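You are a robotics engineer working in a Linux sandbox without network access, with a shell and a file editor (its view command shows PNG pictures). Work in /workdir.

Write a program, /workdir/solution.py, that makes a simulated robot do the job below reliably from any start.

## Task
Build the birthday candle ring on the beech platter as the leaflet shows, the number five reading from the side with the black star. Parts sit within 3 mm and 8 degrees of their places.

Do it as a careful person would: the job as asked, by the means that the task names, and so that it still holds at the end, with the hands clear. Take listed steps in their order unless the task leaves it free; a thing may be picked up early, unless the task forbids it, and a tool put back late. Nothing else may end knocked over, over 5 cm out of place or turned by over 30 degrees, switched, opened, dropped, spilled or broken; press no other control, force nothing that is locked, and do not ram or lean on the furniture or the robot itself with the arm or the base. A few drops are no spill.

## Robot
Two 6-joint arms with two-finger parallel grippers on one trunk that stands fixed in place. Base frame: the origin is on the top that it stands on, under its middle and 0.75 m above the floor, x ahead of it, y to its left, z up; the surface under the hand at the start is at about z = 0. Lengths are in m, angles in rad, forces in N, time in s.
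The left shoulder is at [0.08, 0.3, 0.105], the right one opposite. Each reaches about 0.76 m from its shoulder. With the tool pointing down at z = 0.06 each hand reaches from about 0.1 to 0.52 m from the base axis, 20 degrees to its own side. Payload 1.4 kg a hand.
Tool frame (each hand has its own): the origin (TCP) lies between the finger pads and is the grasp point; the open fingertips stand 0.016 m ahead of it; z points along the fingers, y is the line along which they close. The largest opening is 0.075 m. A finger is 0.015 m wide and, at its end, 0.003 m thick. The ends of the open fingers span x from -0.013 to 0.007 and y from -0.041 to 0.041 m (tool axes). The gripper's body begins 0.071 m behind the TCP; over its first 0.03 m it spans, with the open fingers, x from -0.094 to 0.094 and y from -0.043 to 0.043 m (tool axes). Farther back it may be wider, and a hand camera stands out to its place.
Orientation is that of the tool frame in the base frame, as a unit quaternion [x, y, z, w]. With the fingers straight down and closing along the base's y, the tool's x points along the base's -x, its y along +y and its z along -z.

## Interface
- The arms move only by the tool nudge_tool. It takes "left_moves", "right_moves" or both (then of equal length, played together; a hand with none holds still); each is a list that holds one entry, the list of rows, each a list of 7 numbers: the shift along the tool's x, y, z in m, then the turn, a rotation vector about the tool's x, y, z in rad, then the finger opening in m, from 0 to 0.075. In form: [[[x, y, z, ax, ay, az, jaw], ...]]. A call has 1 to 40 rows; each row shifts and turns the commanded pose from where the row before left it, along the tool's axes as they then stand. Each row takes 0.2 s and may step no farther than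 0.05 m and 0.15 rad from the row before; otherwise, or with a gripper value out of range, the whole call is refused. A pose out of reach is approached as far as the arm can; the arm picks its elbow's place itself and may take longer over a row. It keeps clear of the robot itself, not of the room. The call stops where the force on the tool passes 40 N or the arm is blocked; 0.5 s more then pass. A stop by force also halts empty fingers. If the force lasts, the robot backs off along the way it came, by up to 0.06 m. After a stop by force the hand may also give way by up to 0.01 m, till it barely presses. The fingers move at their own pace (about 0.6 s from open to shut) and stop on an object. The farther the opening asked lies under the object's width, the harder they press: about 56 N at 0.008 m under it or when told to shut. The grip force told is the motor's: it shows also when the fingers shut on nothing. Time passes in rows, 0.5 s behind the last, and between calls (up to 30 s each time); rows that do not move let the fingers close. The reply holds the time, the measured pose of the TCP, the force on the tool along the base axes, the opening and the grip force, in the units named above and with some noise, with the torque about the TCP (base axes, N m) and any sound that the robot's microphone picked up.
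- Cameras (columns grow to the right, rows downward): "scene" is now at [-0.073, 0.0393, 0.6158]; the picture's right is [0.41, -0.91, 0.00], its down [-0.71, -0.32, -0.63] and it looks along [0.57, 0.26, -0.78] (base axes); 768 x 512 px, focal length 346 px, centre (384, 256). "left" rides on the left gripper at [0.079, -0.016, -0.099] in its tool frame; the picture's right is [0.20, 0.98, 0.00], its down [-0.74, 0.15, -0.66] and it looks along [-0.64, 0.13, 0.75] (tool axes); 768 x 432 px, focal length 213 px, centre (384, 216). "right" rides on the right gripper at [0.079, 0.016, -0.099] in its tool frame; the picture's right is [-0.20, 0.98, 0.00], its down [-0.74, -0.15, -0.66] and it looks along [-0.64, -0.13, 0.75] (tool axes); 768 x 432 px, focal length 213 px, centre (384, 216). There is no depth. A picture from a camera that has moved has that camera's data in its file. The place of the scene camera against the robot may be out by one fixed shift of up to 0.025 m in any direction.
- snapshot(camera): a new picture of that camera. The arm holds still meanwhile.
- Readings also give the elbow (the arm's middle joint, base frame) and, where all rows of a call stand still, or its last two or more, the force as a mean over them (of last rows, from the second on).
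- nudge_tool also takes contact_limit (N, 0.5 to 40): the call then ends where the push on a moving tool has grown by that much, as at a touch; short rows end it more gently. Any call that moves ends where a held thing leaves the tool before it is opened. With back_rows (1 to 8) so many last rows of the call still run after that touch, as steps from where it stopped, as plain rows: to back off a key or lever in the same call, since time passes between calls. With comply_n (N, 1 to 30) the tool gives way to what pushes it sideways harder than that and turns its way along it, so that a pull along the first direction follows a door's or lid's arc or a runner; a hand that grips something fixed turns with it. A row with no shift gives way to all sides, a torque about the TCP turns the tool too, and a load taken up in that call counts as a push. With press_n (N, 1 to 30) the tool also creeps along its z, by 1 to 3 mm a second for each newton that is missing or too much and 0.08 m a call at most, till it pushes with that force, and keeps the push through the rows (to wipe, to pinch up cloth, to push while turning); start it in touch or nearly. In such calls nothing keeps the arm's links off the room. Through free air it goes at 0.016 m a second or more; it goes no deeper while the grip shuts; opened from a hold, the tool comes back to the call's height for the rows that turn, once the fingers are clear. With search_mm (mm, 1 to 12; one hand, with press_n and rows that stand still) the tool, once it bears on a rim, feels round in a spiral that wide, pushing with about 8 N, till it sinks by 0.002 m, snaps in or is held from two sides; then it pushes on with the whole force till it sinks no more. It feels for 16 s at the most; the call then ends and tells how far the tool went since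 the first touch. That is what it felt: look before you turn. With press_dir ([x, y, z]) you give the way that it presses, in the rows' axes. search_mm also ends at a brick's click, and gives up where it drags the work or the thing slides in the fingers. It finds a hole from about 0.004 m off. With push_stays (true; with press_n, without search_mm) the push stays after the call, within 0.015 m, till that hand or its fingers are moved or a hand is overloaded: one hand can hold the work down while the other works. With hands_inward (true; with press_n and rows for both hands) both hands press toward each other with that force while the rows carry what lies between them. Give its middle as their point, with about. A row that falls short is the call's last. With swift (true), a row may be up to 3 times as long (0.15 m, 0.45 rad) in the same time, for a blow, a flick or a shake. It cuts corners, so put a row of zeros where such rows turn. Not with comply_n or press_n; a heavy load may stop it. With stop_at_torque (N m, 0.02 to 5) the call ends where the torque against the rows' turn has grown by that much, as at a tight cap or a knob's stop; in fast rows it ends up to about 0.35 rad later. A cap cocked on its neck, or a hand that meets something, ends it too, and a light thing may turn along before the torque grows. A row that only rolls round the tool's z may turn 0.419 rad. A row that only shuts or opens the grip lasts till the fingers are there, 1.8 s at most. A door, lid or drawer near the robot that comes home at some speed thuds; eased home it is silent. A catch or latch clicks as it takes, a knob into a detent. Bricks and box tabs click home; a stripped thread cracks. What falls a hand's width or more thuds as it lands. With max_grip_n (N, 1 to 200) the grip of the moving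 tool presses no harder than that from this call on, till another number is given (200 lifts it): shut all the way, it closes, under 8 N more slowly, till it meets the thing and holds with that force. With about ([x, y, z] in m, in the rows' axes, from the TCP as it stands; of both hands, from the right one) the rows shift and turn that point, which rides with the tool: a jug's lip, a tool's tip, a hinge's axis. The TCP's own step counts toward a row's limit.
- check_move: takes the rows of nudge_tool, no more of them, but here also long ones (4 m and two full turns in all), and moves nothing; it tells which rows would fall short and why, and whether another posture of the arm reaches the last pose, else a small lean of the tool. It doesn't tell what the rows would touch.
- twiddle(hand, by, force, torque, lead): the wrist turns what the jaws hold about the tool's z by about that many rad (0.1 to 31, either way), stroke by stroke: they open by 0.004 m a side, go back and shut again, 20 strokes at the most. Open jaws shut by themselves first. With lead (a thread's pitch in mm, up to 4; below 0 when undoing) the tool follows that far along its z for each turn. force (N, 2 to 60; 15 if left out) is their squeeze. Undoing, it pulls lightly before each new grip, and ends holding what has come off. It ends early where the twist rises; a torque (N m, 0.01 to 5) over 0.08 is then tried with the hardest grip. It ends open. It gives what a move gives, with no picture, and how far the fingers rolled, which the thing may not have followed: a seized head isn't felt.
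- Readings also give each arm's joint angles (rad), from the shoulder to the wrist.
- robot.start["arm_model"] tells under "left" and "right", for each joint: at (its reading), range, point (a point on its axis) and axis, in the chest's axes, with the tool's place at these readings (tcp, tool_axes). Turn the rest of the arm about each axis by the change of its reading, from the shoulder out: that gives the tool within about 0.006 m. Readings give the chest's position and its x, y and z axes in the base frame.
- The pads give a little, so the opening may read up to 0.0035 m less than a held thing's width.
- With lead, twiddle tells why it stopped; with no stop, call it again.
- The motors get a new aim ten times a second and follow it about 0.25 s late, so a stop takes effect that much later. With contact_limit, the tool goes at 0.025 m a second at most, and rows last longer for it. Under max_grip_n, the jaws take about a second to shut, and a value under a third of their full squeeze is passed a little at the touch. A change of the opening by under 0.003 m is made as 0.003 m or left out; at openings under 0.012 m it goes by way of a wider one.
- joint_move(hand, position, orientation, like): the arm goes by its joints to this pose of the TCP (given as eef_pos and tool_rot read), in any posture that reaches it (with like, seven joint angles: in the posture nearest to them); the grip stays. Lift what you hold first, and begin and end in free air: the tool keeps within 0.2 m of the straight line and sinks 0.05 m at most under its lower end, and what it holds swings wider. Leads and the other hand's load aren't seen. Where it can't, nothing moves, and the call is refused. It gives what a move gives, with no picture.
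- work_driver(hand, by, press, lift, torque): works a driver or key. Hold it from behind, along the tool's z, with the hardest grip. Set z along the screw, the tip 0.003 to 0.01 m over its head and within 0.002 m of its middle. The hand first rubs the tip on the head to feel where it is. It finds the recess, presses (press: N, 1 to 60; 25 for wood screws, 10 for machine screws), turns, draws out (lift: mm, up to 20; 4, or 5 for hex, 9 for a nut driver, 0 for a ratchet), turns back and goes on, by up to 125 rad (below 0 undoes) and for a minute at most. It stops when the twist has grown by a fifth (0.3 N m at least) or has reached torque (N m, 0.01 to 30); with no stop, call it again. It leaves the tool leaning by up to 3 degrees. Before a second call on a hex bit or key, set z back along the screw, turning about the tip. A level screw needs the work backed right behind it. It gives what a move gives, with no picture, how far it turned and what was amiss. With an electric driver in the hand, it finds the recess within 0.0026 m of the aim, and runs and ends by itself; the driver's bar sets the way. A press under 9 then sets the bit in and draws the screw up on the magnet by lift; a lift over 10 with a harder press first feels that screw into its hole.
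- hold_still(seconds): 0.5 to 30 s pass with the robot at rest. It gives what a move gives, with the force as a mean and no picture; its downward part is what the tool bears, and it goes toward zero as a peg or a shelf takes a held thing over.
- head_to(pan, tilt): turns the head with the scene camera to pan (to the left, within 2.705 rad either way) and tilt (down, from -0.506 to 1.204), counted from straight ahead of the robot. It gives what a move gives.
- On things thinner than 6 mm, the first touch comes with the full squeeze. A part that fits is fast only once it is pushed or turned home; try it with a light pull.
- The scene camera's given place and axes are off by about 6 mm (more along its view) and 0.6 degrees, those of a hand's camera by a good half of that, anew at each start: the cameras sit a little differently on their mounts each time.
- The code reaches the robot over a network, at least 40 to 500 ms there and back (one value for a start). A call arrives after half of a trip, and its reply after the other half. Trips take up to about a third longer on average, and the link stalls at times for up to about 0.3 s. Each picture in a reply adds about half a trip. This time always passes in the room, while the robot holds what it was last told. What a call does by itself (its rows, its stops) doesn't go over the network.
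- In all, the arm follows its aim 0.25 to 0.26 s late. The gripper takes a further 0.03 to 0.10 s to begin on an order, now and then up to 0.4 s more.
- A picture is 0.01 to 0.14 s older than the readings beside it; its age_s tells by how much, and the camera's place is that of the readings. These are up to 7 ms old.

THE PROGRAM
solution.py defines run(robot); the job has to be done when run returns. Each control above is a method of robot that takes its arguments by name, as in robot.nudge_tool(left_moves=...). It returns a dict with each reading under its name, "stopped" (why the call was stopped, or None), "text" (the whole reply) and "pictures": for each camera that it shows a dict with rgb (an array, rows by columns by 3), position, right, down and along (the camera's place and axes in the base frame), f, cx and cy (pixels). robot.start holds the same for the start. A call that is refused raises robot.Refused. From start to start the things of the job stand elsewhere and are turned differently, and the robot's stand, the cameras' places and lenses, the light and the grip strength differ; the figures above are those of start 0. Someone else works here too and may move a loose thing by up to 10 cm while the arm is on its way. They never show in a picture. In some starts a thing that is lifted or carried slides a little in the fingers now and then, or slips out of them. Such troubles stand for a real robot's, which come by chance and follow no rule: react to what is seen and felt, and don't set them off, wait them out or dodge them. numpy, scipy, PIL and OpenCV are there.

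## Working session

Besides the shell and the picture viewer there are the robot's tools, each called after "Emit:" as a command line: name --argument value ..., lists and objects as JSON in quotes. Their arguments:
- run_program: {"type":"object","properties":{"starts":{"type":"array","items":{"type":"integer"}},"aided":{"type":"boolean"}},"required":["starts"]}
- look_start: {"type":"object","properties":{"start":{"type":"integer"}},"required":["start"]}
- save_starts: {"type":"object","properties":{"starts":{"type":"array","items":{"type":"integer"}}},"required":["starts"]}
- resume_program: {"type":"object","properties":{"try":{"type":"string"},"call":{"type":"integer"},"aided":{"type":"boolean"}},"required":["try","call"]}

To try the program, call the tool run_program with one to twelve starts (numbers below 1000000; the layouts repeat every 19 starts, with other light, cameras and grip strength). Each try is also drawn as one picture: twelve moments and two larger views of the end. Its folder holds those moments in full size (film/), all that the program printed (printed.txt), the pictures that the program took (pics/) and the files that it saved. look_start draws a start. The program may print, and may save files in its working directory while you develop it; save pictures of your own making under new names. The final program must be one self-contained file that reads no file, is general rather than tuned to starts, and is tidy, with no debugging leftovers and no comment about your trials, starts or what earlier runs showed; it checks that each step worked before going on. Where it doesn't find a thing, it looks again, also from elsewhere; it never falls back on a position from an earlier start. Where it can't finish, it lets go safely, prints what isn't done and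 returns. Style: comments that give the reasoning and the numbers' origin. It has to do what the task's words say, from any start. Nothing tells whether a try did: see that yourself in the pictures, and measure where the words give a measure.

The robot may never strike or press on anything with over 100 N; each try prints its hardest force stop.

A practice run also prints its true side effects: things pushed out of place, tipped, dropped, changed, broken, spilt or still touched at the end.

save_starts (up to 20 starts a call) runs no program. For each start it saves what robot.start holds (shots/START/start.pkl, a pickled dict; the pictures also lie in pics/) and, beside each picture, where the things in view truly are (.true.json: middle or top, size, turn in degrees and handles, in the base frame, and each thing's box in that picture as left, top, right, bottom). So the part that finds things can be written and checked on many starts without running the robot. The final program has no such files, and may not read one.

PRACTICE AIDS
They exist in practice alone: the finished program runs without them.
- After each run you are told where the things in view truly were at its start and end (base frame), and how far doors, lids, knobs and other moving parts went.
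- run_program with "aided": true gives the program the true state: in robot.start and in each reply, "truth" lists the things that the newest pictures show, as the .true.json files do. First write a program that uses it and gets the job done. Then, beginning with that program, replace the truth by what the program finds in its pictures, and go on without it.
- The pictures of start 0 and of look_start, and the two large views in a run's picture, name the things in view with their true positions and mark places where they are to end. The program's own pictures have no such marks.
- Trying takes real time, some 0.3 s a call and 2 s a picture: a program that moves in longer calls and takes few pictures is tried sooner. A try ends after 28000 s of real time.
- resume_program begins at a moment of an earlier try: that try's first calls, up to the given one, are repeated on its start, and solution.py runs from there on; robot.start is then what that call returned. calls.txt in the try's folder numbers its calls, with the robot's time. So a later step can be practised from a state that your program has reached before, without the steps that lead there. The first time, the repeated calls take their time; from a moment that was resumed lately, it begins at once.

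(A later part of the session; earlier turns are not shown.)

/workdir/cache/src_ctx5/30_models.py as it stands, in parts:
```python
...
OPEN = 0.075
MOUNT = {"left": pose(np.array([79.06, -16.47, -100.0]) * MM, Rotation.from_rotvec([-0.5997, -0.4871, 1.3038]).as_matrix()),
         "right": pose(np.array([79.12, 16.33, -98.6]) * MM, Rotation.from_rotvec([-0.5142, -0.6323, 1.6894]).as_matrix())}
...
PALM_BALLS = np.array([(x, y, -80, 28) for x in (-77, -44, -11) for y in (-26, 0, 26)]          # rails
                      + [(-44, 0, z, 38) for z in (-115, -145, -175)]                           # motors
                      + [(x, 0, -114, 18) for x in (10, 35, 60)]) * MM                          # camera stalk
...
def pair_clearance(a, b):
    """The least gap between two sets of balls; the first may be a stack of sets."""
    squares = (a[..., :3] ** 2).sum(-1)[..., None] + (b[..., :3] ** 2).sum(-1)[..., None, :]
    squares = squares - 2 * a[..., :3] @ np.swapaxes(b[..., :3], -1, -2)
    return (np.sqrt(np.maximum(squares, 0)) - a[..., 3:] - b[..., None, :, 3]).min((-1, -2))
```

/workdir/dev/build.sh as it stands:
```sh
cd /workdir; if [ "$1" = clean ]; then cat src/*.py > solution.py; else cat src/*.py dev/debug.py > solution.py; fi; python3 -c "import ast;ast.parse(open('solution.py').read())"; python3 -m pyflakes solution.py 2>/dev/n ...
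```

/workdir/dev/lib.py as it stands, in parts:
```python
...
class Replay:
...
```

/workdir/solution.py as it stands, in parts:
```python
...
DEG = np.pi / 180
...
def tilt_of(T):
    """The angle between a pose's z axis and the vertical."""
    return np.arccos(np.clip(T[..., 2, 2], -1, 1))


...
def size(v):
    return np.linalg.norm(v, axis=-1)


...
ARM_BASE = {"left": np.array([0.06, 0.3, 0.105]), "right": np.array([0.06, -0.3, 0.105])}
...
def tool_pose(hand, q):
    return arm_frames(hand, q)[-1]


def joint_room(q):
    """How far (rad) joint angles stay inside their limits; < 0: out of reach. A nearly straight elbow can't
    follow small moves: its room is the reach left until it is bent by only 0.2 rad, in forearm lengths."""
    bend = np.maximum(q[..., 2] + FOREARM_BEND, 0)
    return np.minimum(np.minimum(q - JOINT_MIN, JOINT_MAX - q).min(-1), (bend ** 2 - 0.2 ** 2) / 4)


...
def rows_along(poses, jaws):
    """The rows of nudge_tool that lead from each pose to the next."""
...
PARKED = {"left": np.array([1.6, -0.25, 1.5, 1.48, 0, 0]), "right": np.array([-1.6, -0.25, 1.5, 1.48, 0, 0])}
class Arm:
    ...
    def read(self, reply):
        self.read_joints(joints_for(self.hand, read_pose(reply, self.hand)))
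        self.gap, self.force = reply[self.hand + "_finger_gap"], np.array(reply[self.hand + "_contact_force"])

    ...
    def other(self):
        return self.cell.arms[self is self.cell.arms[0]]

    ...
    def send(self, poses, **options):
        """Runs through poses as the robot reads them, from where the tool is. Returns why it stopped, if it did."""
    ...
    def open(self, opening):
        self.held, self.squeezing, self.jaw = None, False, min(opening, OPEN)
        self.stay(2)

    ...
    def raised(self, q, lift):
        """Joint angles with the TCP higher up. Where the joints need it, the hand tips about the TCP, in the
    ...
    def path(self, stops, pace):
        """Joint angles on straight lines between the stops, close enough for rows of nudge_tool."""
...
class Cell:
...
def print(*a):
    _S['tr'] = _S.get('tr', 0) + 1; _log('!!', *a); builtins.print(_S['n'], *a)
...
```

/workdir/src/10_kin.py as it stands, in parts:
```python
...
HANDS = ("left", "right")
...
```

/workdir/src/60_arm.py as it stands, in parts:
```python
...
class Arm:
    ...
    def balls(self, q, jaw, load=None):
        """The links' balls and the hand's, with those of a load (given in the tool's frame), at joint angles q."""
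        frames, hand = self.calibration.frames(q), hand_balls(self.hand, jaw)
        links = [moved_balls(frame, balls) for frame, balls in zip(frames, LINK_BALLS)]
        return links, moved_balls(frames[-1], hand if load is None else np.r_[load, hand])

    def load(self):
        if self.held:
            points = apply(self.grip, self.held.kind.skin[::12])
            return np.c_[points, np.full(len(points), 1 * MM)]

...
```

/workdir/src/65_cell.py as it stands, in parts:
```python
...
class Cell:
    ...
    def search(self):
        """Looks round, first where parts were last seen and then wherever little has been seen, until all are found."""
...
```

View /workdir/v/z.png

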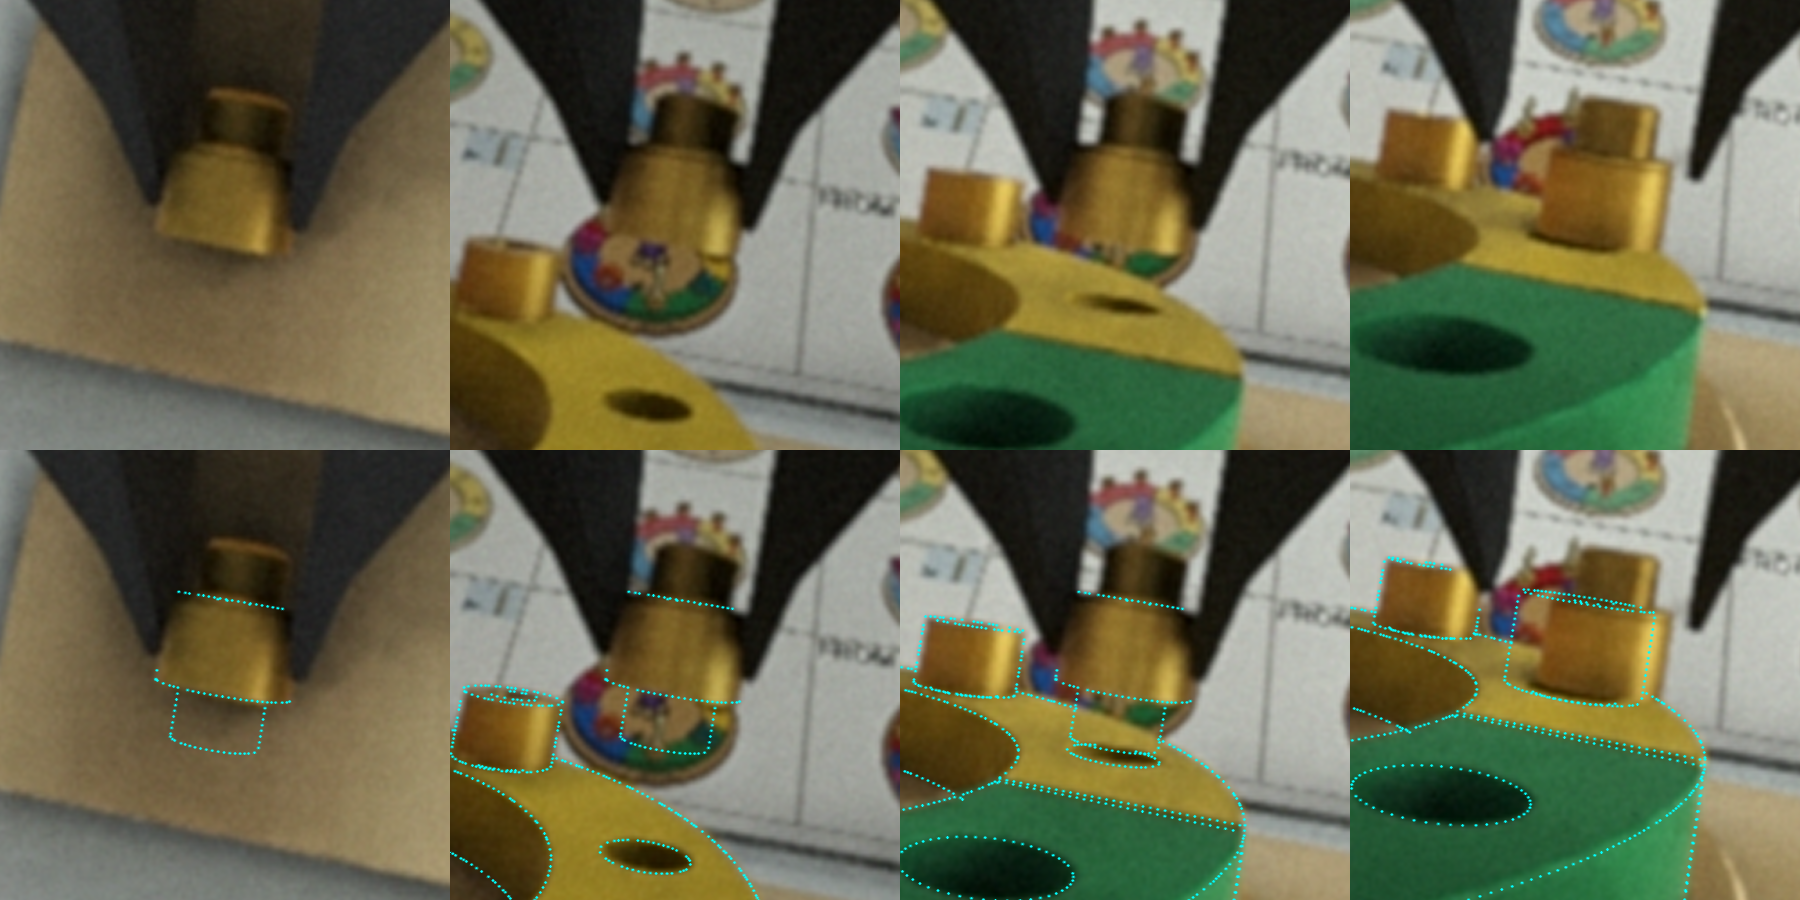

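```bash
cd /workdir
cat > dev/chk_run.py <<'E'

import pickle
def run(robot):
    cell=Cell(robot); rng=np.random.default_rng(1); out=[]
    for arm in cell.arms:
        arm.send(tool_pose(arm.hand, arm.path([arm.q, PARKED[arm.hand]*(0,1,1,1,1,1), PARKED[arm.hand]], 0.024)))
    def walk(arm,ok,q0,n,step):
        qs=[q0]
        while len(qs)<n:
            for _ in range(3000):
                q=qs[-1]+rng.normal(0,step,6)*(1,.6,.6,1,1,2)
                if joint_room(q)>0.04 and ok(q): break
            qs.append(q)
        return qs
    def seed(arm,ok):
        while True:
            q=rng.uniform((-1.2,-1.2,.6,-.6,-.8,-2),(1.9,1.5,3,1.5,.8,2))
            if joint_room(q)>.04 and ok(q): return q
    for arm,home,lim,N in ((cell.arms[0],np.array([0,-.25,1.5,1.48,0,0]),(0,.19),60),(cell.arms[1],np.array([1.0,.2,1.3,1.3,0,0]),(0.05,.22),30)):
        arm.jaw=.035
        arm.send(tool_pose(arm.hand, arm.path([arm.q, home], 0.024)))
        def ok(q):
            T=tool_pose(arm.hand,q); r=size((T[:3,3]-ARM_BASE['left'])[:2])
            return 0.01<T[2,3]<.08 and lim[0]<r<lim[1] and tilt_of(T)>115*DEG and T[0,3]>0.03 and abs(q[0])<1.9
        for k in range(N):
            qs=walk(arm,ok,seed(arm,ok),32,.055)
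            up=arm.raised(qs[0],.1)
            qs=list(np.linspace(arm.q,up,7)[1:])+[(up+qs[0])/2]+qs
            rows=rows_along([tool_pose(arm.hand,arm.q),*tool_pose(arm.hand,np.array(qs))],arm.jaw)
            try: r=robot.check_move(**{arm.hand+'_moves':[rows]}); r={a:b for a,b in r.items() if a!='pictures'}
            except robot.Refused as e: r=dict(text='REFUSED '+str(e))
            out.append(dict(hand=arm.hand,q0=arm.q,other=arm.other.q,qs=np.array(qs),reply=r))
        arm.send(tool_pose(arm.hand, arm.path([arm.q, PARKED[arm.hand]], 0.024)))
    pickle.dump(out,open('chk.pkl','wb')); print(out[0]['reply'])
E
cat src/[1-7]*.py dev/chk_run.py > solution.py; python3 -c "import ast;ast.parse(open('solution.py').read())"
```

```text
(no output)
```

Emit:
run_program --starts '[76]' --aided true

```text
start 76: the program ran to its end; ended at 58 s after 96 calls; force stops 0; side effects: none; picture: runs/015_start76/film.png
truly, at the start (base frame, m): beech platter middle [0.313, 0.155, 0.026], turned -89.0 degrees; red ring quarter middle [0.331, -0.079, 0.02], turned -89.0 degrees; yellow ring quarter middle [0.399, 0.392, 0.02], turned -89.0 degrees; green ring quarter middle [0.319, 0.39, 0.02], turned -89.0 degrees; blue ring quarter middle [0.411, -0.077, 0.02], turned -89.0 degrees; candle cup middle [0.195, 0.47, 0.024], turned -89.0 degrees; birthday candle middle [0.25, 0.014, 0.047], turned -89.0 degrees; candle cup middle [0.112, 0.478, 0.013], turned -76.0 degrees; birthday candle middle [0.251, -0.03, 0.047], turned -89.0 degrees; candle cup middle [0.135, 0.274, 0.013], turned 171.0 degrees; birthday candle middle [0.252, -0.074, 0.047], turned -89.0 degrees; birthday candle middle [0.253, -0.118, 0.047], turned -89.0 degrees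; birthday candle middle [0.255, -0.162, 0.047], turned -89.0 degrees; heart figure middle [0.185, -0.018, 0.034], turned -89.0 degrees; tree figure middle [0.187, -0.091, 0.038], turned -89.0 degrees; flower figure middle [0.189, -0.164, 0.036], turned -89.0 degrees
truly, at the end (base frame, m): beech platter middle [0.313, 0.155, 0.026], turned -89.0 degrees; red ring quarter middle [0.331, -0.079, 0.02], turned -89.0 degrees; yellow ring quarter middle [0.399, 0.392, 0.02], turned -89.0 degrees; green ring quarter middle [0.319, 0.39, 0.02], turned -89.0 degrees; blue ring quarter middle [0.411, -0.077, 0.02], turned -89.0 degrees; birthday candle middle [0.25, 0.014, 0.047], turned -89.0 degrees; birthday candle middle [0.251, -0.03, 0.047], turned -89.0 degrees; candle cup middle [0.135, 0.274, 0.013], turned 171.0 degrees; birthday candle middle [0.252, -0.074, 0.047], turned -89.0 degrees; candle cup middle [0.133, 0.341, 0.013], turned -180.0 degrees; birthday candle middle [0.253, -0.118, 0.047], turned -89.0 degrees; birthday candle middle [0.255, -0.162, 0.047], turned -89.0 degrees; heart figure middle [0.185, -0.018, 0.034], turned -89.0 degrees; tree figure middle [0.187, -0.091, 0.038], turned -89.0 degrees; flower figure middle [0.189, -0.164, 0.036], turned -89.0 degrees; number five middle [0.493, -0.024, 0.025], turned 89.0 degrees
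 m and 0.017 rad; no clear posture reaches the last pose from here; it does with the tool turned by [0.209, 0.471, 0.087] rad about the base axes)", 'truth': [{'name': 'beech platter', 'centre': [0.313, 0.155, 0.026], 'size': [0.22, 0.22, 0.03], 'yaw': -89.0, 'tilt': 0, 'foot_top_z': [0.011, 0.041]}, {'name': 'red ring quarter', 'centre': [0.331, -0.079, 0.02], 'size': [0.14, 0.053, 0.018], 'yaw': -89.0, 'tilt': 0, 'foot_top_z': [0.011, 0.029]}, {'name': 'yellow ring quarter', 'centre': [0.399, 0.392, 0.02], 'size': [0.14, 0.053, 0.018], 'yaw': -89.0, 'tilt': 0, 'foot_top_z': [0.011, 0.029]}, {'name': 'green ring quarter', 'centre': [0.319, 0.39, 0.02], 'size': [0.14, 0.053, 0.018], 'yaw': -89.0, 'tilt': 0, 'foot_top_z': [0.011, 0.029]}, {'name': 'blue ring quarter', 'centre': [0.411, -0.077, 0.02], 'size': [0.14, 0.053, 0.018], 'yaw': -89.0, 'tilt': 0, 'foot_top_z': [0.011, 0.029]}, {'name': 'candle cup', 'centre': [0.195, 0.47, 0.024], 'size': [0.024, 0.024, 0.026], 'yaw': -89.0, 'tilt': 0, 'foot_top_z': [0.011, 0.037]}, {'name': 'birthday candle', 'centre': [0.25, 0.014, 0.047], 'size': [0.012, 0.012, 0.072], 'yaw': -89.0, 'tilt': 0, 'foot_top_z': [0.011, 0.083]}, {'name': 'candle cup', 'centre': [0.112, 0.478, 0.013], 'size': [0.024, 0.024, 0.026], 'yaw': -76.0, 'tilt': 0, 'foot_top_z': [0.0, 0.026]}, {'name': 'birthday candle', 'centre': [0.251, -0.03, 0.047], 'size': [0.012, 0.012, 0.072], 'yaw': -89.0, 'tilt': 0, 'foot_top_z': [0.011, 0.083]}, {'name': 'candle cup', 'centre': [0.135, 0.274, 0.013], 'size': [0.024, 0.024, 0.026], 'yaw': 171.0, 'tilt': 0, 'foot_top_z': [0.0, 0.026]}, {'name': 'birthday candle', 'centre': [0.252, -0.074, 0.047], 'size': [0.012, 0.012, 0.072], 'yaw': -89.0, 'tilt': 0, 'foot_top_z': [0.011, 0.083]}, {'name': 'birthday candle', 'centre':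 [0.253, -0.118, 0.047], 'size': [0.012, 0.012, 0.072], 'yaw': -89.0, 'tilt': 0, 'foot_top_z': [0.011, 0.083]}, {'name': 'birthday candle', 'centre': [0.255, -0.162, 0.047], 'size': [0.012, 0.012, 0.072], 'yaw': -89.0, 'tilt': 0, 'foot_top_z': [0.011, 0.083]}, {'name': 'heart figure', 'centre': [0.185, -0.018, 0.034], 'size': [0.04, 0.022, 0.047], 'yaw': -89.0, 'tilt': 0, 'foot_top_z': [0.011, 0.058]}, {'name': 'tree figure', 'centre': [0.187, -0.091, 0.038], 'size': [0.038, 0.022, 0.053], 'yaw': -89.0, 'tilt': 0, 'foot_top_z': [0.011, 0.064]}, {'name': 'flower figure', 'centre': [0.189, -0.164, 0.036], 'size': [0.036, 0.022, 0.05], 'yaw': -89.0, 'tilt': 0, 'foot_top_z': [0.011, 0.061]}]}
```

```bash
cd /workdir; sh dev/build.sh; python3 - <<'E'
import pickle
D=pickle.load(open('runs/015_start76/chk.pkl','rb'))
print(D[0]['reply'].keys())
for k in (0,1,2,5,61,62,63): print(k,D[k]['reply']['text'][:900],'\n')
E
```

```text
2174 solution.py
dict_keys(['stopped', 'text', 'left hand would fall short', 'truth'])
0 left hand would fall short: row 7, 8, 9, 10, 11, 12, 13, 14, 15, 16, 17, 18, 19, 20, 21, 22, 23, 24, 25, 26, 27, 28, 29, 30, 31, 32, 33, 34, 35, 36, 37, 38, 39 (row 7: the arm would meet the robot's body; short by 0.028 m and 0.017 rad; no clear posture reaches the last pose from here; it does with the tool turned by [0.209, 0.471, 0.087] rad about the base axes) 

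1 left hand would fall short: row 6, 7, 8, 9, 10, 11, 12, 13, 14, 15, 16, 17, 18, 19, 20, 21, 22, 23, 24, 25, 26, 27, 28, 29, 30, 31, 32, 33, 34, 35, 36, 37, 38, 39 (row 6: the arm would meet the robot's body; short by 0.006 m and 0.07 rad; no clear posture reaches the last pose from here) 

2 left hand would fall short: row 6, 7, 8, 9, 10, 11, 12, 13, 14, 15, 16, 17, 18, 19, 20, 21, 22, 23, 24, 25, 26, 27, 28, 29, 30, 31, 32 (row 6: the arm would meet the robot's body; short by 0.027 m and 0.175 rad; another posture of the arm reaches the last pose) 

5 left hand would fall short: row 6, 7, 8, 9, 10, 11, 12, 13, 14, 15, 16, 17, 18, 19, 20, 21, 22, 23, 24, 25, 26, 27, 28, 29, 30, 31, 32, 33, 34, 35, 36, 37, 38, 39 (row 6: the arm would meet the robot's body; short by 0.015 m and 0.105 rad; no clear posture reaches the last pose from here) 

61 right hand would fall short: row 7, 8, 9, 10, 11, 12, 14, 16, 17, 35, 36, 37, 38, 39 (row 7: the arm would meet the robot's body; short by 0.011 m and 0.0 rad; no clear posture reaches the last pose from here) 

62 right hand would fall short: row 6, 7, 8, 9, 10, 11, 12, 13, 14, 15, 16, 17, 18, 19, 20, 21, 24, 25, 26, 27, 28, 29, 30, 31, 32, 33, 34, 35, 36, 37, 38, 39 (row 6: the arm would meet the other arm; short by 0.046 m and 0.279 rad; no clear posture reaches the last pose from here) 

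63 every row is in reach 
```

```bash
cd /workdir; cat > dev/chk2.py <<'E'
exec(open('/workdir/dev/lib.py').read())
import re
D=pickle.load(open('runs/015_start76/chk.pkl','rb')); S=[]
for d in D:
    t=d['reply']['text']
    if t.startswith('REFUSED'): continue
    m=re.search(r'short: row ([\d, ]+)\(row \d+: (.*?);',t); bad=set(map(int,m[1].split(','))) if m else set()
    for k,q in enumerate(d['qs']):
        r=k+1
        if r not in bad: S.append((d['hand'],q,1,''))
        elif r-1 not in bad: S.append((d['hand'],q,0,m[2] if r==min(bad) else '?'))
cell=Cell(Replay(19)); cell.floor=-1
for a in cell.arms: a.calibration.state[:]=0; a.calibration.slack=0
def feats(hand,q):
    a=cell.arms[hand=='right']; links,h=a.balls(q[None],.035); n=len(PALM_BALLS)+1
    ol,oh=a.other.balls(a.other.q,OPEN)
    G=dict(fing=h[:,:-n],rail=h[:,-n:-n+9],mot=h[:,-n+9:-n+12],cam=h[:,-4:],wrist=links[3],fore=links[2])
    O=dict(col=links[0],upper=links[1],ocol=ol[0],oupper=ol[1],ofore=ol[2])
    f={g+'-'+o:float(pair_clearance(G[g],O[o])[0]) for g in G for o in O if not (g=='fore' and o in('col','upper'))}
    for g in G: f[g+'-pole']=float((size(G[g][0,:,:2]-(-.01,0))-G[g][0,:,3]).min()-.065)
    return f
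if __name__=='__main__':
  for hand in HANDS:
    P=[feats(h,q) for h,q,ok,_ in S if h==hand and ok]; N=[(feats(h,q),w,q) for h,q,ok,w in S if h==hand and not ok]
    print(hand,len(P),len(N)); lo={k:min(p[k] for p in P) for k in P[0]}
    print(' min of OK:',{k:round(v*1e3) for k,v in lo.items() if v<.07})
    for f,w,q in N[:45]:
        print('  ',w[-10:].ljust(10),' '.join('%s %d'%(k,v*1e3) for k,v in sorted(f.items(),key=lambda x:x[1])[:4]),'r%.0f z%.0f'%(size((tool_pose(hand,q)[:3,3]-ARM_BASE['left'])[:2])*1e3,tool_pose(hand,q)[2,3]*1e3))
E
python3 dev/chk2.py
```

```text
left 840 96
 min of OK: {'fing-col': 14, 'fing-upper': -11, 'rail-col': 20, 'rail-upper': -7, 'mot-col': 43, 'mot-upper': -8, 'cam-col': -1, 'cam-upper': -15, 'wrist-col': 45, 'wrist-upper': -12, 'fing-pole': 39, 'rail-pole': 51, 'fore-pole': -51}
   bot's body cam-upper -18 fing-upper 4 rail-upper 14 mot-upper 54 r118 z126
   bot's body fing-upper -7 rail-upper -1 mot-upper 35 fing-col 45 r151 z170
   bot's body fing-upper -19 rail-upper 12 fing-col 31 mot-upper 55 r61 z131
   bot's body fing-col 7 fing-upper 7 rail-upper 35 cam-upper 51 r72 z52
   bot's body fing-upper 0 cam-upper 19 rail-upper 23 fing-col 49 r72 z143
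   bot's body cam-upper -16 fore-pole -14 fing-upper 36 rail-upper 37 r98 z152
    shoulder) cam-upper 56 fore-pole 111 fing-upper 113 rail-upper 130 r142 z236
   bot's body fing-upper -19 rail-upper -8 fing-col 15 mot-upper 32 r81 z41
   ?          fing-upper -23 rail-upper -16 fing-col 0 mot-upper 18 r65 z30
   ?          fing-upper -10 rail-upper -4 fing-col 20 mot-upper 27 r88 z30
   bot's body fing-upper -14 rail-upper -2 fing-col 25 mot-upper 29 r105 z77
   bot's body fing-upper 5 fing-col 27 rail-upper 30 cam-upper 58 r86 z78
   bot's body mot-upper -11 wrist-upper -9 rail-upper -1 cam-upper 15 r159 z57
   bot's body rail-upper -12 fing-upper -2 cam-upper 9 mot-upper 13 r136 z60
   ?          mot-upper -13 wrist-upper -12 rail-upper 2 rail-col 26 r164 z23
   ?          mot-upper -13 wrist-upper -12 rail-upper 2 cam-upper 18 r147 z11
   ?          wrist-upper -17 mot-upper -13 rail-upper 15 cam-upper 28 r175 z27
   bot's body cam-upper -19 cam-col 0 rail-upper 6 mot-upper 12 r151 z44
   ?          cam-upper -18 cam-col 3 rail-upper 22 wrist-upper 32 r166 z61
   ?          wrist-upper -13 mot-upper -10 cam-upper 0 rail-upper 4 r146 z16
    shoulder) fing-upper 45 rail-upper 56 mot-upper 92 fing-col 109 r128 z192
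   bot's body cam-upper 15 cam-col 29 rail-upper 40 fing-upper 50 r163 z15
   ?          fing-upper -8 rail-upper -4 cam-upper 21 fing-col 22 r99 z24
   ?          cam-upper -12 cam-col 21 rail-upper 42 fing-upper 50 r148 z23
   ?          cam-upper -11 cam-col 20 rail-upper 20 fing-upper 30 r129 z11
    shoulder) cam-upper 53 fing-upper 53 rail-upper 79 fing-col 101 r126 z164
   bot's body fing-upper 9 fing-col 17 rail-upper 27 cam-upper 51 r82 z50
   bot's body cam-upper 15 rail-upper 17 fore-pole 20 fing-upper 30 r159 z30
   ?          cam-upper -9 rail-upper 26 cam-col 30 fing-upper 31 r163 z63
    shoulder) cam-upper 26 fing-upper 75 rail-upper 95 fing-col 130 r113 z214
   ?          rail-upper -15 fing-upper -9 mot-upper 4 cam-upper 7 r124 z106
    shoulder) fing-upper 72 wrist-pole 92 fing-pole 96 rail-upper 96 r118 z209
    shoulder) cam-upper 32 fing-upper 56 rail-upper 95 fing-col 108 r123 z168
   bot's body cam-upper -5 fing-upper 10 rail-upper 14 fing-col 32 r120 z63
   bot's body rail-upper -15 fing-upper -13 cam-upper 15 mot-upper 18 r123 z64
   bot's body fing-upper -38 fing-col -10 rail-upper -1 cam-upper 2 r32 z88
   bot's body rail-upper -16 fing-upper -10 fing-col 13 mot-upper 13 r163 z66
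   ?          rail-upper -9 fing-upper -1 mot-upper 9 fing-col 25 r135 z44
   ?          rail-upper -14 fing-upper -5 mot-upper 0 fing-col 4 r124 z21
   ?          rail-upper -6 fing-upper -2 mot-upper 21 fing-col 24 r144 z35
   bot's body cam-upper 28 rail-upper 36 wrist-upper 43 mot-upper 45 r172 z18
   ?          cam-upper 33 rail-upper 34 wrist-upper 44 fing-upper 46 r171 z24
   ?          cam-upper 17 rail-upper 24 fing-upper 35 mot-upper 42 r162 z35
   ?          cam-upper -6 rail-upper 24 cam-col 28 wrist-upper 37 r148 z17
   ?          cam-upper 10 rail-upper 34 cam-col 46 fing-upper 47 r163 z20
right 624 72
 min of OK: {'fing-ocol': 15, 'fing-oupper': -3, 'fing-ofore': 48, 'rail-ocol': 17, 'rail-oupper': -2, 'rail-ofore': 37, 'mot-ocol': 52, 'mot-oupper': 24, 'mot-ofore': 45, 'cam-ocol': -6, 'cam-oupper': -3, 'cam-ofore': 48, 'wrist-ocol': 70, 'wrist-oupper': -3, 'wrist-ofore': 4, 'fore-ofore': 59, 'fing-pole': -14, 'rail-pole': -20, 'mot-pole': -29, 'cam-pole': -61, 'wrist-pole': -68, 'fore-pole': -95}
   bot's body fing-oupper -7 rail-oupper 4 fing-ocol 18 fore-pole 26 r88 z20
   bot's body fore-pole -64 wrist-pole -13 mot-pole 12 rail-pole 28 r116 z63
   ?          fore-pole -71 wrist-pole -40 mot-pole -14 rail-pole 1 r131 z31
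   ?          fore-pole -62 wrist-pole -44 mot-pole -14 rail-pole 12 r125 z79
   ?          fore-pole -86 wrist-pole -61 mot-pole -27 rail-pole 5 r136 z55
    other arm wrist-ofore -18 wrist-oupper -10 fing-oupper -5 fore-pole -3 r123 z139
   ?          wrist-oupper -14 fore-pole -13 wrist-ofore 10 fing-oupper 33 r112 z72
    other arm fore-pole 1 wrist-ofore 6 wrist-oupper 33 fing-oupper 37 r179 z162
   ?          fore-pole -7 wrist-oupper 7 fing-oupper 19 rail-oupper 23 r127 z60
   ?          fore-pole -31 wrist-oupper 9 cam-pole 12 wrist-ofore 26 r144 z73
   ?          fore-pole -29 cam-pole 6 wrist-oupper 9 wrist-ofore 29 r161 z74
    other arm fore-pole -27 fing-oupper -2 wrist-pole 0 rail-oupper 0 r70 z126
   ?          fore-pole -19 wrist-pole -18 cam-pole -15 mot-pole 14 r113 z61
   ?          cam-pole -56 wrist-pole -20 fore-pole -15 mot-pole -1 r169 z55
   bot's body wrist-pole -1 cam-pole 3 mot-pole 4 fore-pole 13 r125 z26
   ?          wrist-pole -19 mot-pole -16 cam-pole -4 fore-pole 0 r127 z20
   ?          wrist-pole -11 mot-pole -1 cam-pole 0 fore-pole 4 r121 z39
   ?          cam-pole 12 wrist-pole 21 fore-pole 30 mot-pole 36 r118 z42
    other arm fore-pole -35 wrist-ofore -12 wrist-oupper 5 rail-oupper 8 r146 z161
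   ?          fore-pole -46 wrist-pole 9 fing-oupper 16 rail-oupper 24 r134 z37
   bot's body fore-pole 40 fing-ocol 45 wrist-pole 48 fing-oupper 66 r104 z38
   ?          wrist-pole 3 fore-pole 5 fing-ocol 27 rail-pole 28 r93 z41
    other arm fing-oupper -7 rail-oupper 0 fore-pole 24 fing-ocol 33 r106 z69
   ?          rail-oupper -24 fing-oupper -21 fing-ocol -7 rail-ocol -3 r95 z38
   ?          fing-oupper -6 rail-oupper -3 fore-pole 16 fing-ocol 20 r112 z68
   ?          fing-oupper -7 rail-oupper -3 fore-pole 12 rail-ocol 15 r140 z15
   ?          fing-oupper -21 rail-oupper -12 fore-pole 18 mot-oupper 30 r135 z74
    other arm wrist-ofore -10 fore-pole -10 wrist-oupper 0 fing-oupper 36 r186 z168
   bot's body fing-ocol 20 fing-oupper 24 fore-pole 26 rail-oupper 36 r84 z72
    other arm fore-pole -14 wrist-ofore -6 wrist-oupper 8 wrist-pole 28 r176 z158
    other arm rail-oupper -30 fing-oupper -26 wrist-ofore 2 mot-oupper 6 r64 z162
   ?          fing-oupper 2 rail-oupper 6 fing-ocol 20 fore-pole 20 r140 z26
    other arm cam-oupper -28 fing-oupper 19 rail-oupper 22 fore-pole 33 r89 z166
   ?          cam-ocol 11 cam-oupper 29 fore-pole 38 fing-oupper 40 r107 z15
   ?          cam-oupper -15 cam-ocol 11 fore-pole 37 rail-oupper 45 r128 z72
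   ?          cam-oupper -4 fing-oupper -3 rail-oupper -2 cam-ocol 0 r80 z37
   bot's body cam-oupper 18 fing-ocol 37 fore-pole 56 fing-oupper 68 r96 z46
   ?          cam-oupper 15 fing-ocol 22 fore-pole 53 fing-oupper 63 r78 z29
   ?          cam-oupper 11 fing-ocol 12 fore-pole 53 fing-oupper 54 r69 z29
   ?          fing-ocol 3 fing-oupper 24 cam-oupper 37 fore-pole 61 r64 z61
   bot's body fing-oupper 25 rail-oupper 28 fore-pole 35 fing-ocol 46 r102 z73
   ?          fing-oupper -12 rail-oupper -5 fing-ocol 2 wrist-oupper 4 r56 z71
   ?          fing-oupper 21 fore-pole 21 rail-oupper 26 fing-ocol 27 r100 z16
   bot's body fore-pole -72 cam-pole -68 wrist-pole -56 mot-pole -23 r171 z129
   ?          fore-pole -87 wrist-pole -71 mot-pole -27 cam-pole -18 r141 z71
```

```bash
cd /workdir; cat > dev/chk3.py <<'E'
__name__='x'; exec(open('/workdir/dev/chk2.py').read())
import collections
def own(f): return min(v for k,v in f.items() if not k.endswith('pole'))
for hand in HANDS:
    P=np.array([own(feats(h,q)) for h,q,ok,_ in S if h==hand and ok])*1e3
    N=[(feats(h,q),w,q) for h,q,ok,w in S if h==hand and not ok and 'shoulder' not in w]
    Nv=np.array([own(f) for f,_,_ in N])*1e3
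    b=[-50,-10,-5,0,5,10,15,20,25,30,40,99]; print(hand,'bins',b,'\n ok ',np.histogram(P,b)[0],'\n bad',np.histogram(Nv,b)[0])
    for f,w,q in N:
        if own(f)>.009:
            T=tool_pose(hand,q); k=min((k for k in f if not k.endswith('pole')),key=f.get)
            print('  ',w[-6:].ljust(6),k,round(f[k]*1e3),'q',q,'tcp',(T[:3,3]-(.06,.3,0))*1e3,'cam',((T@MOUNT[hand])[:3,3]-(.06,.3,0))*1e3,'tilt %.0f'%(180-tilt_of(T)/DEG))
E
python3 dev/chk3.py | cut -c1-200
```

```text
left bins [-50, -10, -5, 0, 5, 10, 15, 20, 25, 30, 40, 99] 
 ok  [  7  26  38  56  44  49  33  17  22  71 457] 
 bad [49 12  1  1  3  1  4  0  2  1  5]
   s body cam-upper 16 q [-1.01 -0.46  2.68  0.74  0.64  0.72] tcp [140.8  -81.54  15.03] cam [ 16.85 -93.57  46.88] tilt 38
   s body fing-upper 10 q [1.22 0.06 2.33 1.36 0.11 0.76] tcp [38.94 72.02 50.12] cam [116.45  59.7  151.92] tilt 36
   s body cam-upper 16 q [ 1.24 -0.84  2.77  0.75  0.23 -0.71] tcp [-15.87 158.24  29.7 ] cam [-65.48  58.71  94.17] tilt 29
   s body cam-upper 29 q [-1.14 -0.62  2.76  0.64 -0.32  0.67] tcp [  -6.31 -172.14   18.44] cam [ -68.85 -102.25  106.34] tilt 28
   ?      cam-upper 34 q [-1.06 -0.58  2.74  0.68 -0.41  0.71] tcp [  -8.96 -171.19   23.56] cam [ -66.19 -108.91  120.35] tilt 29
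   ?      cam-upper 17 q [-1.09 -0.68  2.73  0.76 -0.43  0.54] tcp [ -17.47 -160.6    35.08] cam [-68.11 -81.68 122.99] tilt 31
   ?      cam-upper 10 q [-1.09 -0.58  2.73  0.69 -0.39  0.46] tcp [  -5.98 -163.09   20.18] cam [-56.95 -83.2  107.03] tilt 28
   s body fing-upper 41 q [1.42 0.38 2.23 1.46 0.05 1.77] tcp [50.62 97.28 18.26] cam [142.8  180.9   50.37] tilt 53
   ?      fing-upper 44 q [1.42 0.35 2.22 1.48 0.09 1.82] tcp [ 44.01 103.76  21.27] cam [138.99 185.16  50.83] tilt 52
   ?      fing-col 44 q [1.32 0.42 2.22 1.46 0.1  1.85] tcp [50.47 95.78 10.48] cam [153.44 169.48  32.53] tilt 55
   ?      fing-upper 45 q [1.25 0.36 2.22 1.48 0.19 1.98] tcp [ 42.14 102.43  12.93] cam [152.23 167.12  27.69] tilt 53
   ?      cam-upper 18 q [ 0.52 -0.3   2.73  0.81  0.56 -0.65] tcp [ 26.2  142.18  14.61] cam [-16.11  90.79 124.58] tilt 32
   s body cam-upper 29 q [ 1.21  0.55  2.09  1.43  0.16 -0.36] tcp [  2.47 123.13  35.61] cam [ 16.52 151.69 160.14] tilt 53
   s body fing-upper 42 q [ 1.5   0.18  2.27  1.35 -0.37 -1.44] tcp [ 27.4  114.97  23.33] cam [-78.42 141.39  91.35] tilt 42
right bins [-50, -10, -5, 0, 5, 10, 15, 20, 25, 30, 40, 99] 
 ok  [  0   1   5   5  17  12  21  23  31  50 266] 
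 bad [17  7  5  5  8  2  3  2  2  2 17]
   s body fing-oupper 51 q [ 1.69  0.52  1.59  0.66 -0.36  1.88] tcp [  41.16 -108.34   63.35] cam [  85.87 -139.28  178.64] tilt 29
   ?      fing-ocol 66 q [ 1.71  0.48  1.79  0.48 -0.33  1.93] tcp [  27.23 -127.89   31.26] cam [  74.77 -154.39  146.53] tilt 29
   ?      fing-ocol 62 q [ 1.68  0.39  1.77  0.49 -0.34  1.98] tcp [  41.01 -118.56   78.66] cam [  87.17 -155.1   191.72] tilt 34
   ?      fing-ocol 70 q [ 1.78  0.38  1.81  0.46 -0.22  1.59] tcp [ -18.88 -134.74   55.3 ] cam [  49.72 -187.79  148.73] tilt 30
   ?      wrist-oupper 10 q [1.58 0.59 1.26 0.97 0.16 0.4 ] tcp [ -12.53 -143.61   73.1 ] cam [  18.93 -248.69  138.05] tilt 20
   ?      wrist-oupper 9 q [1.57 0.62 1.2  1.09 0.25 0.39] tcp [ -24.1  -159.69   73.7 ] cam [  14.72 -257.62  145.47] tilt 19
   ?      fing-ocol 48 q [ 1.54  0.33  1.91  0.05 -0.18 -0.5 ] tcp [  24.7  -109.85   60.58] cam [ -47.81 -213.97   72.89] tilt 49
   ?      fing-oupper 93 q [ 1.52  0.24  1.94  0.34 -0.18 -0.71] tcp [  21.19 -168.12   55.02] cam [ -63.24 -254.65   95.43] tilt 37
   s body fing-ocol 61 q [ 1.45  0.47  2.44 -0.87  0.09 -1.96] tcp [  -0.82 -124.54   25.71] cam [ -66.61 -190.37  112.81] tilt 63
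   ?      fing-ocol 64 q [ 1.52  0.49  2.46 -0.94  0.03 -1.93] tcp [ -21.22 -125.23   20.47] cam [ -90.64 -194.35  102.03] tilt 65
   ?      fing-ocol 58 q [ 1.48  0.44  2.4  -0.82  0.15 -1.83] tcp [ -25.14 -118.55   38.58] cam [ -89.1  -195.77  117.28] tilt 65
   ?      fing-ocol 55 q [ 1.37  0.42  2.35 -0.71  0.24 -1.84] tcp [  14.75 -117.41   42.17] cam [ -46.54 -188.85  128.13] tilt 63
   ?      fing-oupper 17 q [ 1.63  0.6   1.54  0.52 -0.41  0.71] tcp [  65.33 -116.78   37.48] cam [  68.1  -228.86   98.15] tilt 36
   s body fing-ocol 46 q [ 1.33  0.46  1.98 -0.23  0.63  0.99] tcp [ 57.71 -86.18  37.73] cam [ 141.82 -180.14   19.14] tilt 61
   ?      fing-ocol 27 q [ 1.45  0.42  2.08 -0.32  0.67  1.25] tcp [-10.59 -92.71  40.92] cam [  98.64 -156.92   27.  ] tilt 63
   s body fing-ocol 20 q [ 1.38  0.74  1.14  0.86  0.34 -0.88] tcp [ 11.16 -82.81  72.09] cam [ -37.97 -155.82  164.3 ] tilt 30
   ?      cam-ocol 11 q [ 1.29  0.88  1.39 -0.08  0.21 -1.15] tcp [104.75  20.84  15.39] cam [ 21.42 -61.27  66.02] tilt 56
   s body cam-oupper 18 q [ 1.22  1.04  0.79  1.32  0.59 -1.84] tcp [ 56.98 -77.08  45.56] cam [ 65.74 -40.2  167.26] tilt 34
   ?      cam-oupper 15 q [ 1.23  1.11  0.75  1.23  0.63 -1.91] tcp [ 55.29 -54.65  28.77] cam [ 68.64 -22.25 151.33] tilt 36
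   ?      cam-oupper 11 q [ 1.23  1.11  0.77  1.14  0.67 -1.8 ] tcp [ 51.26 -45.53  29.11] cam [ 61.34 -28.92 155.09] tilt 39
   s body fing-oupper 26 q [1.34 0.82 0.93 1.07 0.6  0.92] tcp [ 56.34 -85.33  73.48] cam [ 135.72 -180.63  102.89] tilt 38
   ?      fing-oupper 21 q [1.38 0.82 1.12 0.99 0.51 1.65] tcp [ 53.58 -83.96  16.41] cam [ 166.19 -125.11   59.69] tilt 32
   s body fing-oupper 61 q [ 1.71  0.3   1.59  0.72 -0.64 -0.36] tcp [  26.11 -168.66  129.22] cam [ -54.22 -266.96  140.76] tilt 46
   ?      fing-oupper 67 q [ 1.76  0.32  1.83  0.32 -0.61 -0.65] tcp [ -13.82 -140.5    71.16] cam [-104.91 -229.61   74.39] tilt 50
   ?      fing-oupper 91 q [ 1.63  0.37  1.91  0.42 -0.57 -0.57] tcp [  45.53 -192.27   15.43] cam [ -50.38 -273.05   38.33] tilt 40
   s body fing-ocol 39 q [ 1.37  0.89  0.96  1.25  0.17 -1.54] tcp [  25.42 -110.54   31.83] cam [-33.48 -89.81 142.97] tilt 10
   ?      fing-ocol 49 q [ 1.37  0.84  1.03  1.22  0.09 -1.5 ] tcp [  36.96 -119.34   30.46] cam [ -31.55 -100.26  136.24] tilt 6
   ?      fing-oupper 35 q [ 1.32  1.02  0.72  1.37  0.5  -0.37] tcp [  22.76 -128.97   48.03] cam [  13.53 -200.38  153.22] tilt 29
   ?      fing-ocol 53 q [ 1.28  1.03  0.8   1.28  0.52 -0.6 ] tcp [  33.45 -122.17   28.63] cam [  15.39 -178.61  141.49] tilt 30
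   ?      wrist-oupper 49 q [ 1.71  0.82  1.17  1.26 -0.3   0.57] tcp [  15.56 -194.98   20.23] cam [  22.95 -258.39  130.56] tilt 18
   s body fing-ocol 146 q [ 1.32  0.25  2.07  0.39  0.33 -0.93] tcp [  10.12 -217.4    24.83] cam [ -46.35 -284.46  117.37] tilt 30
   ?      fing-ocol 139 q [ 1.3   0.31  1.97  0.51  0.41 -0.95] tcp [   3.3  -213.71   33.13] cam [ -43.29 -275.55  134.39] tilt 30
```

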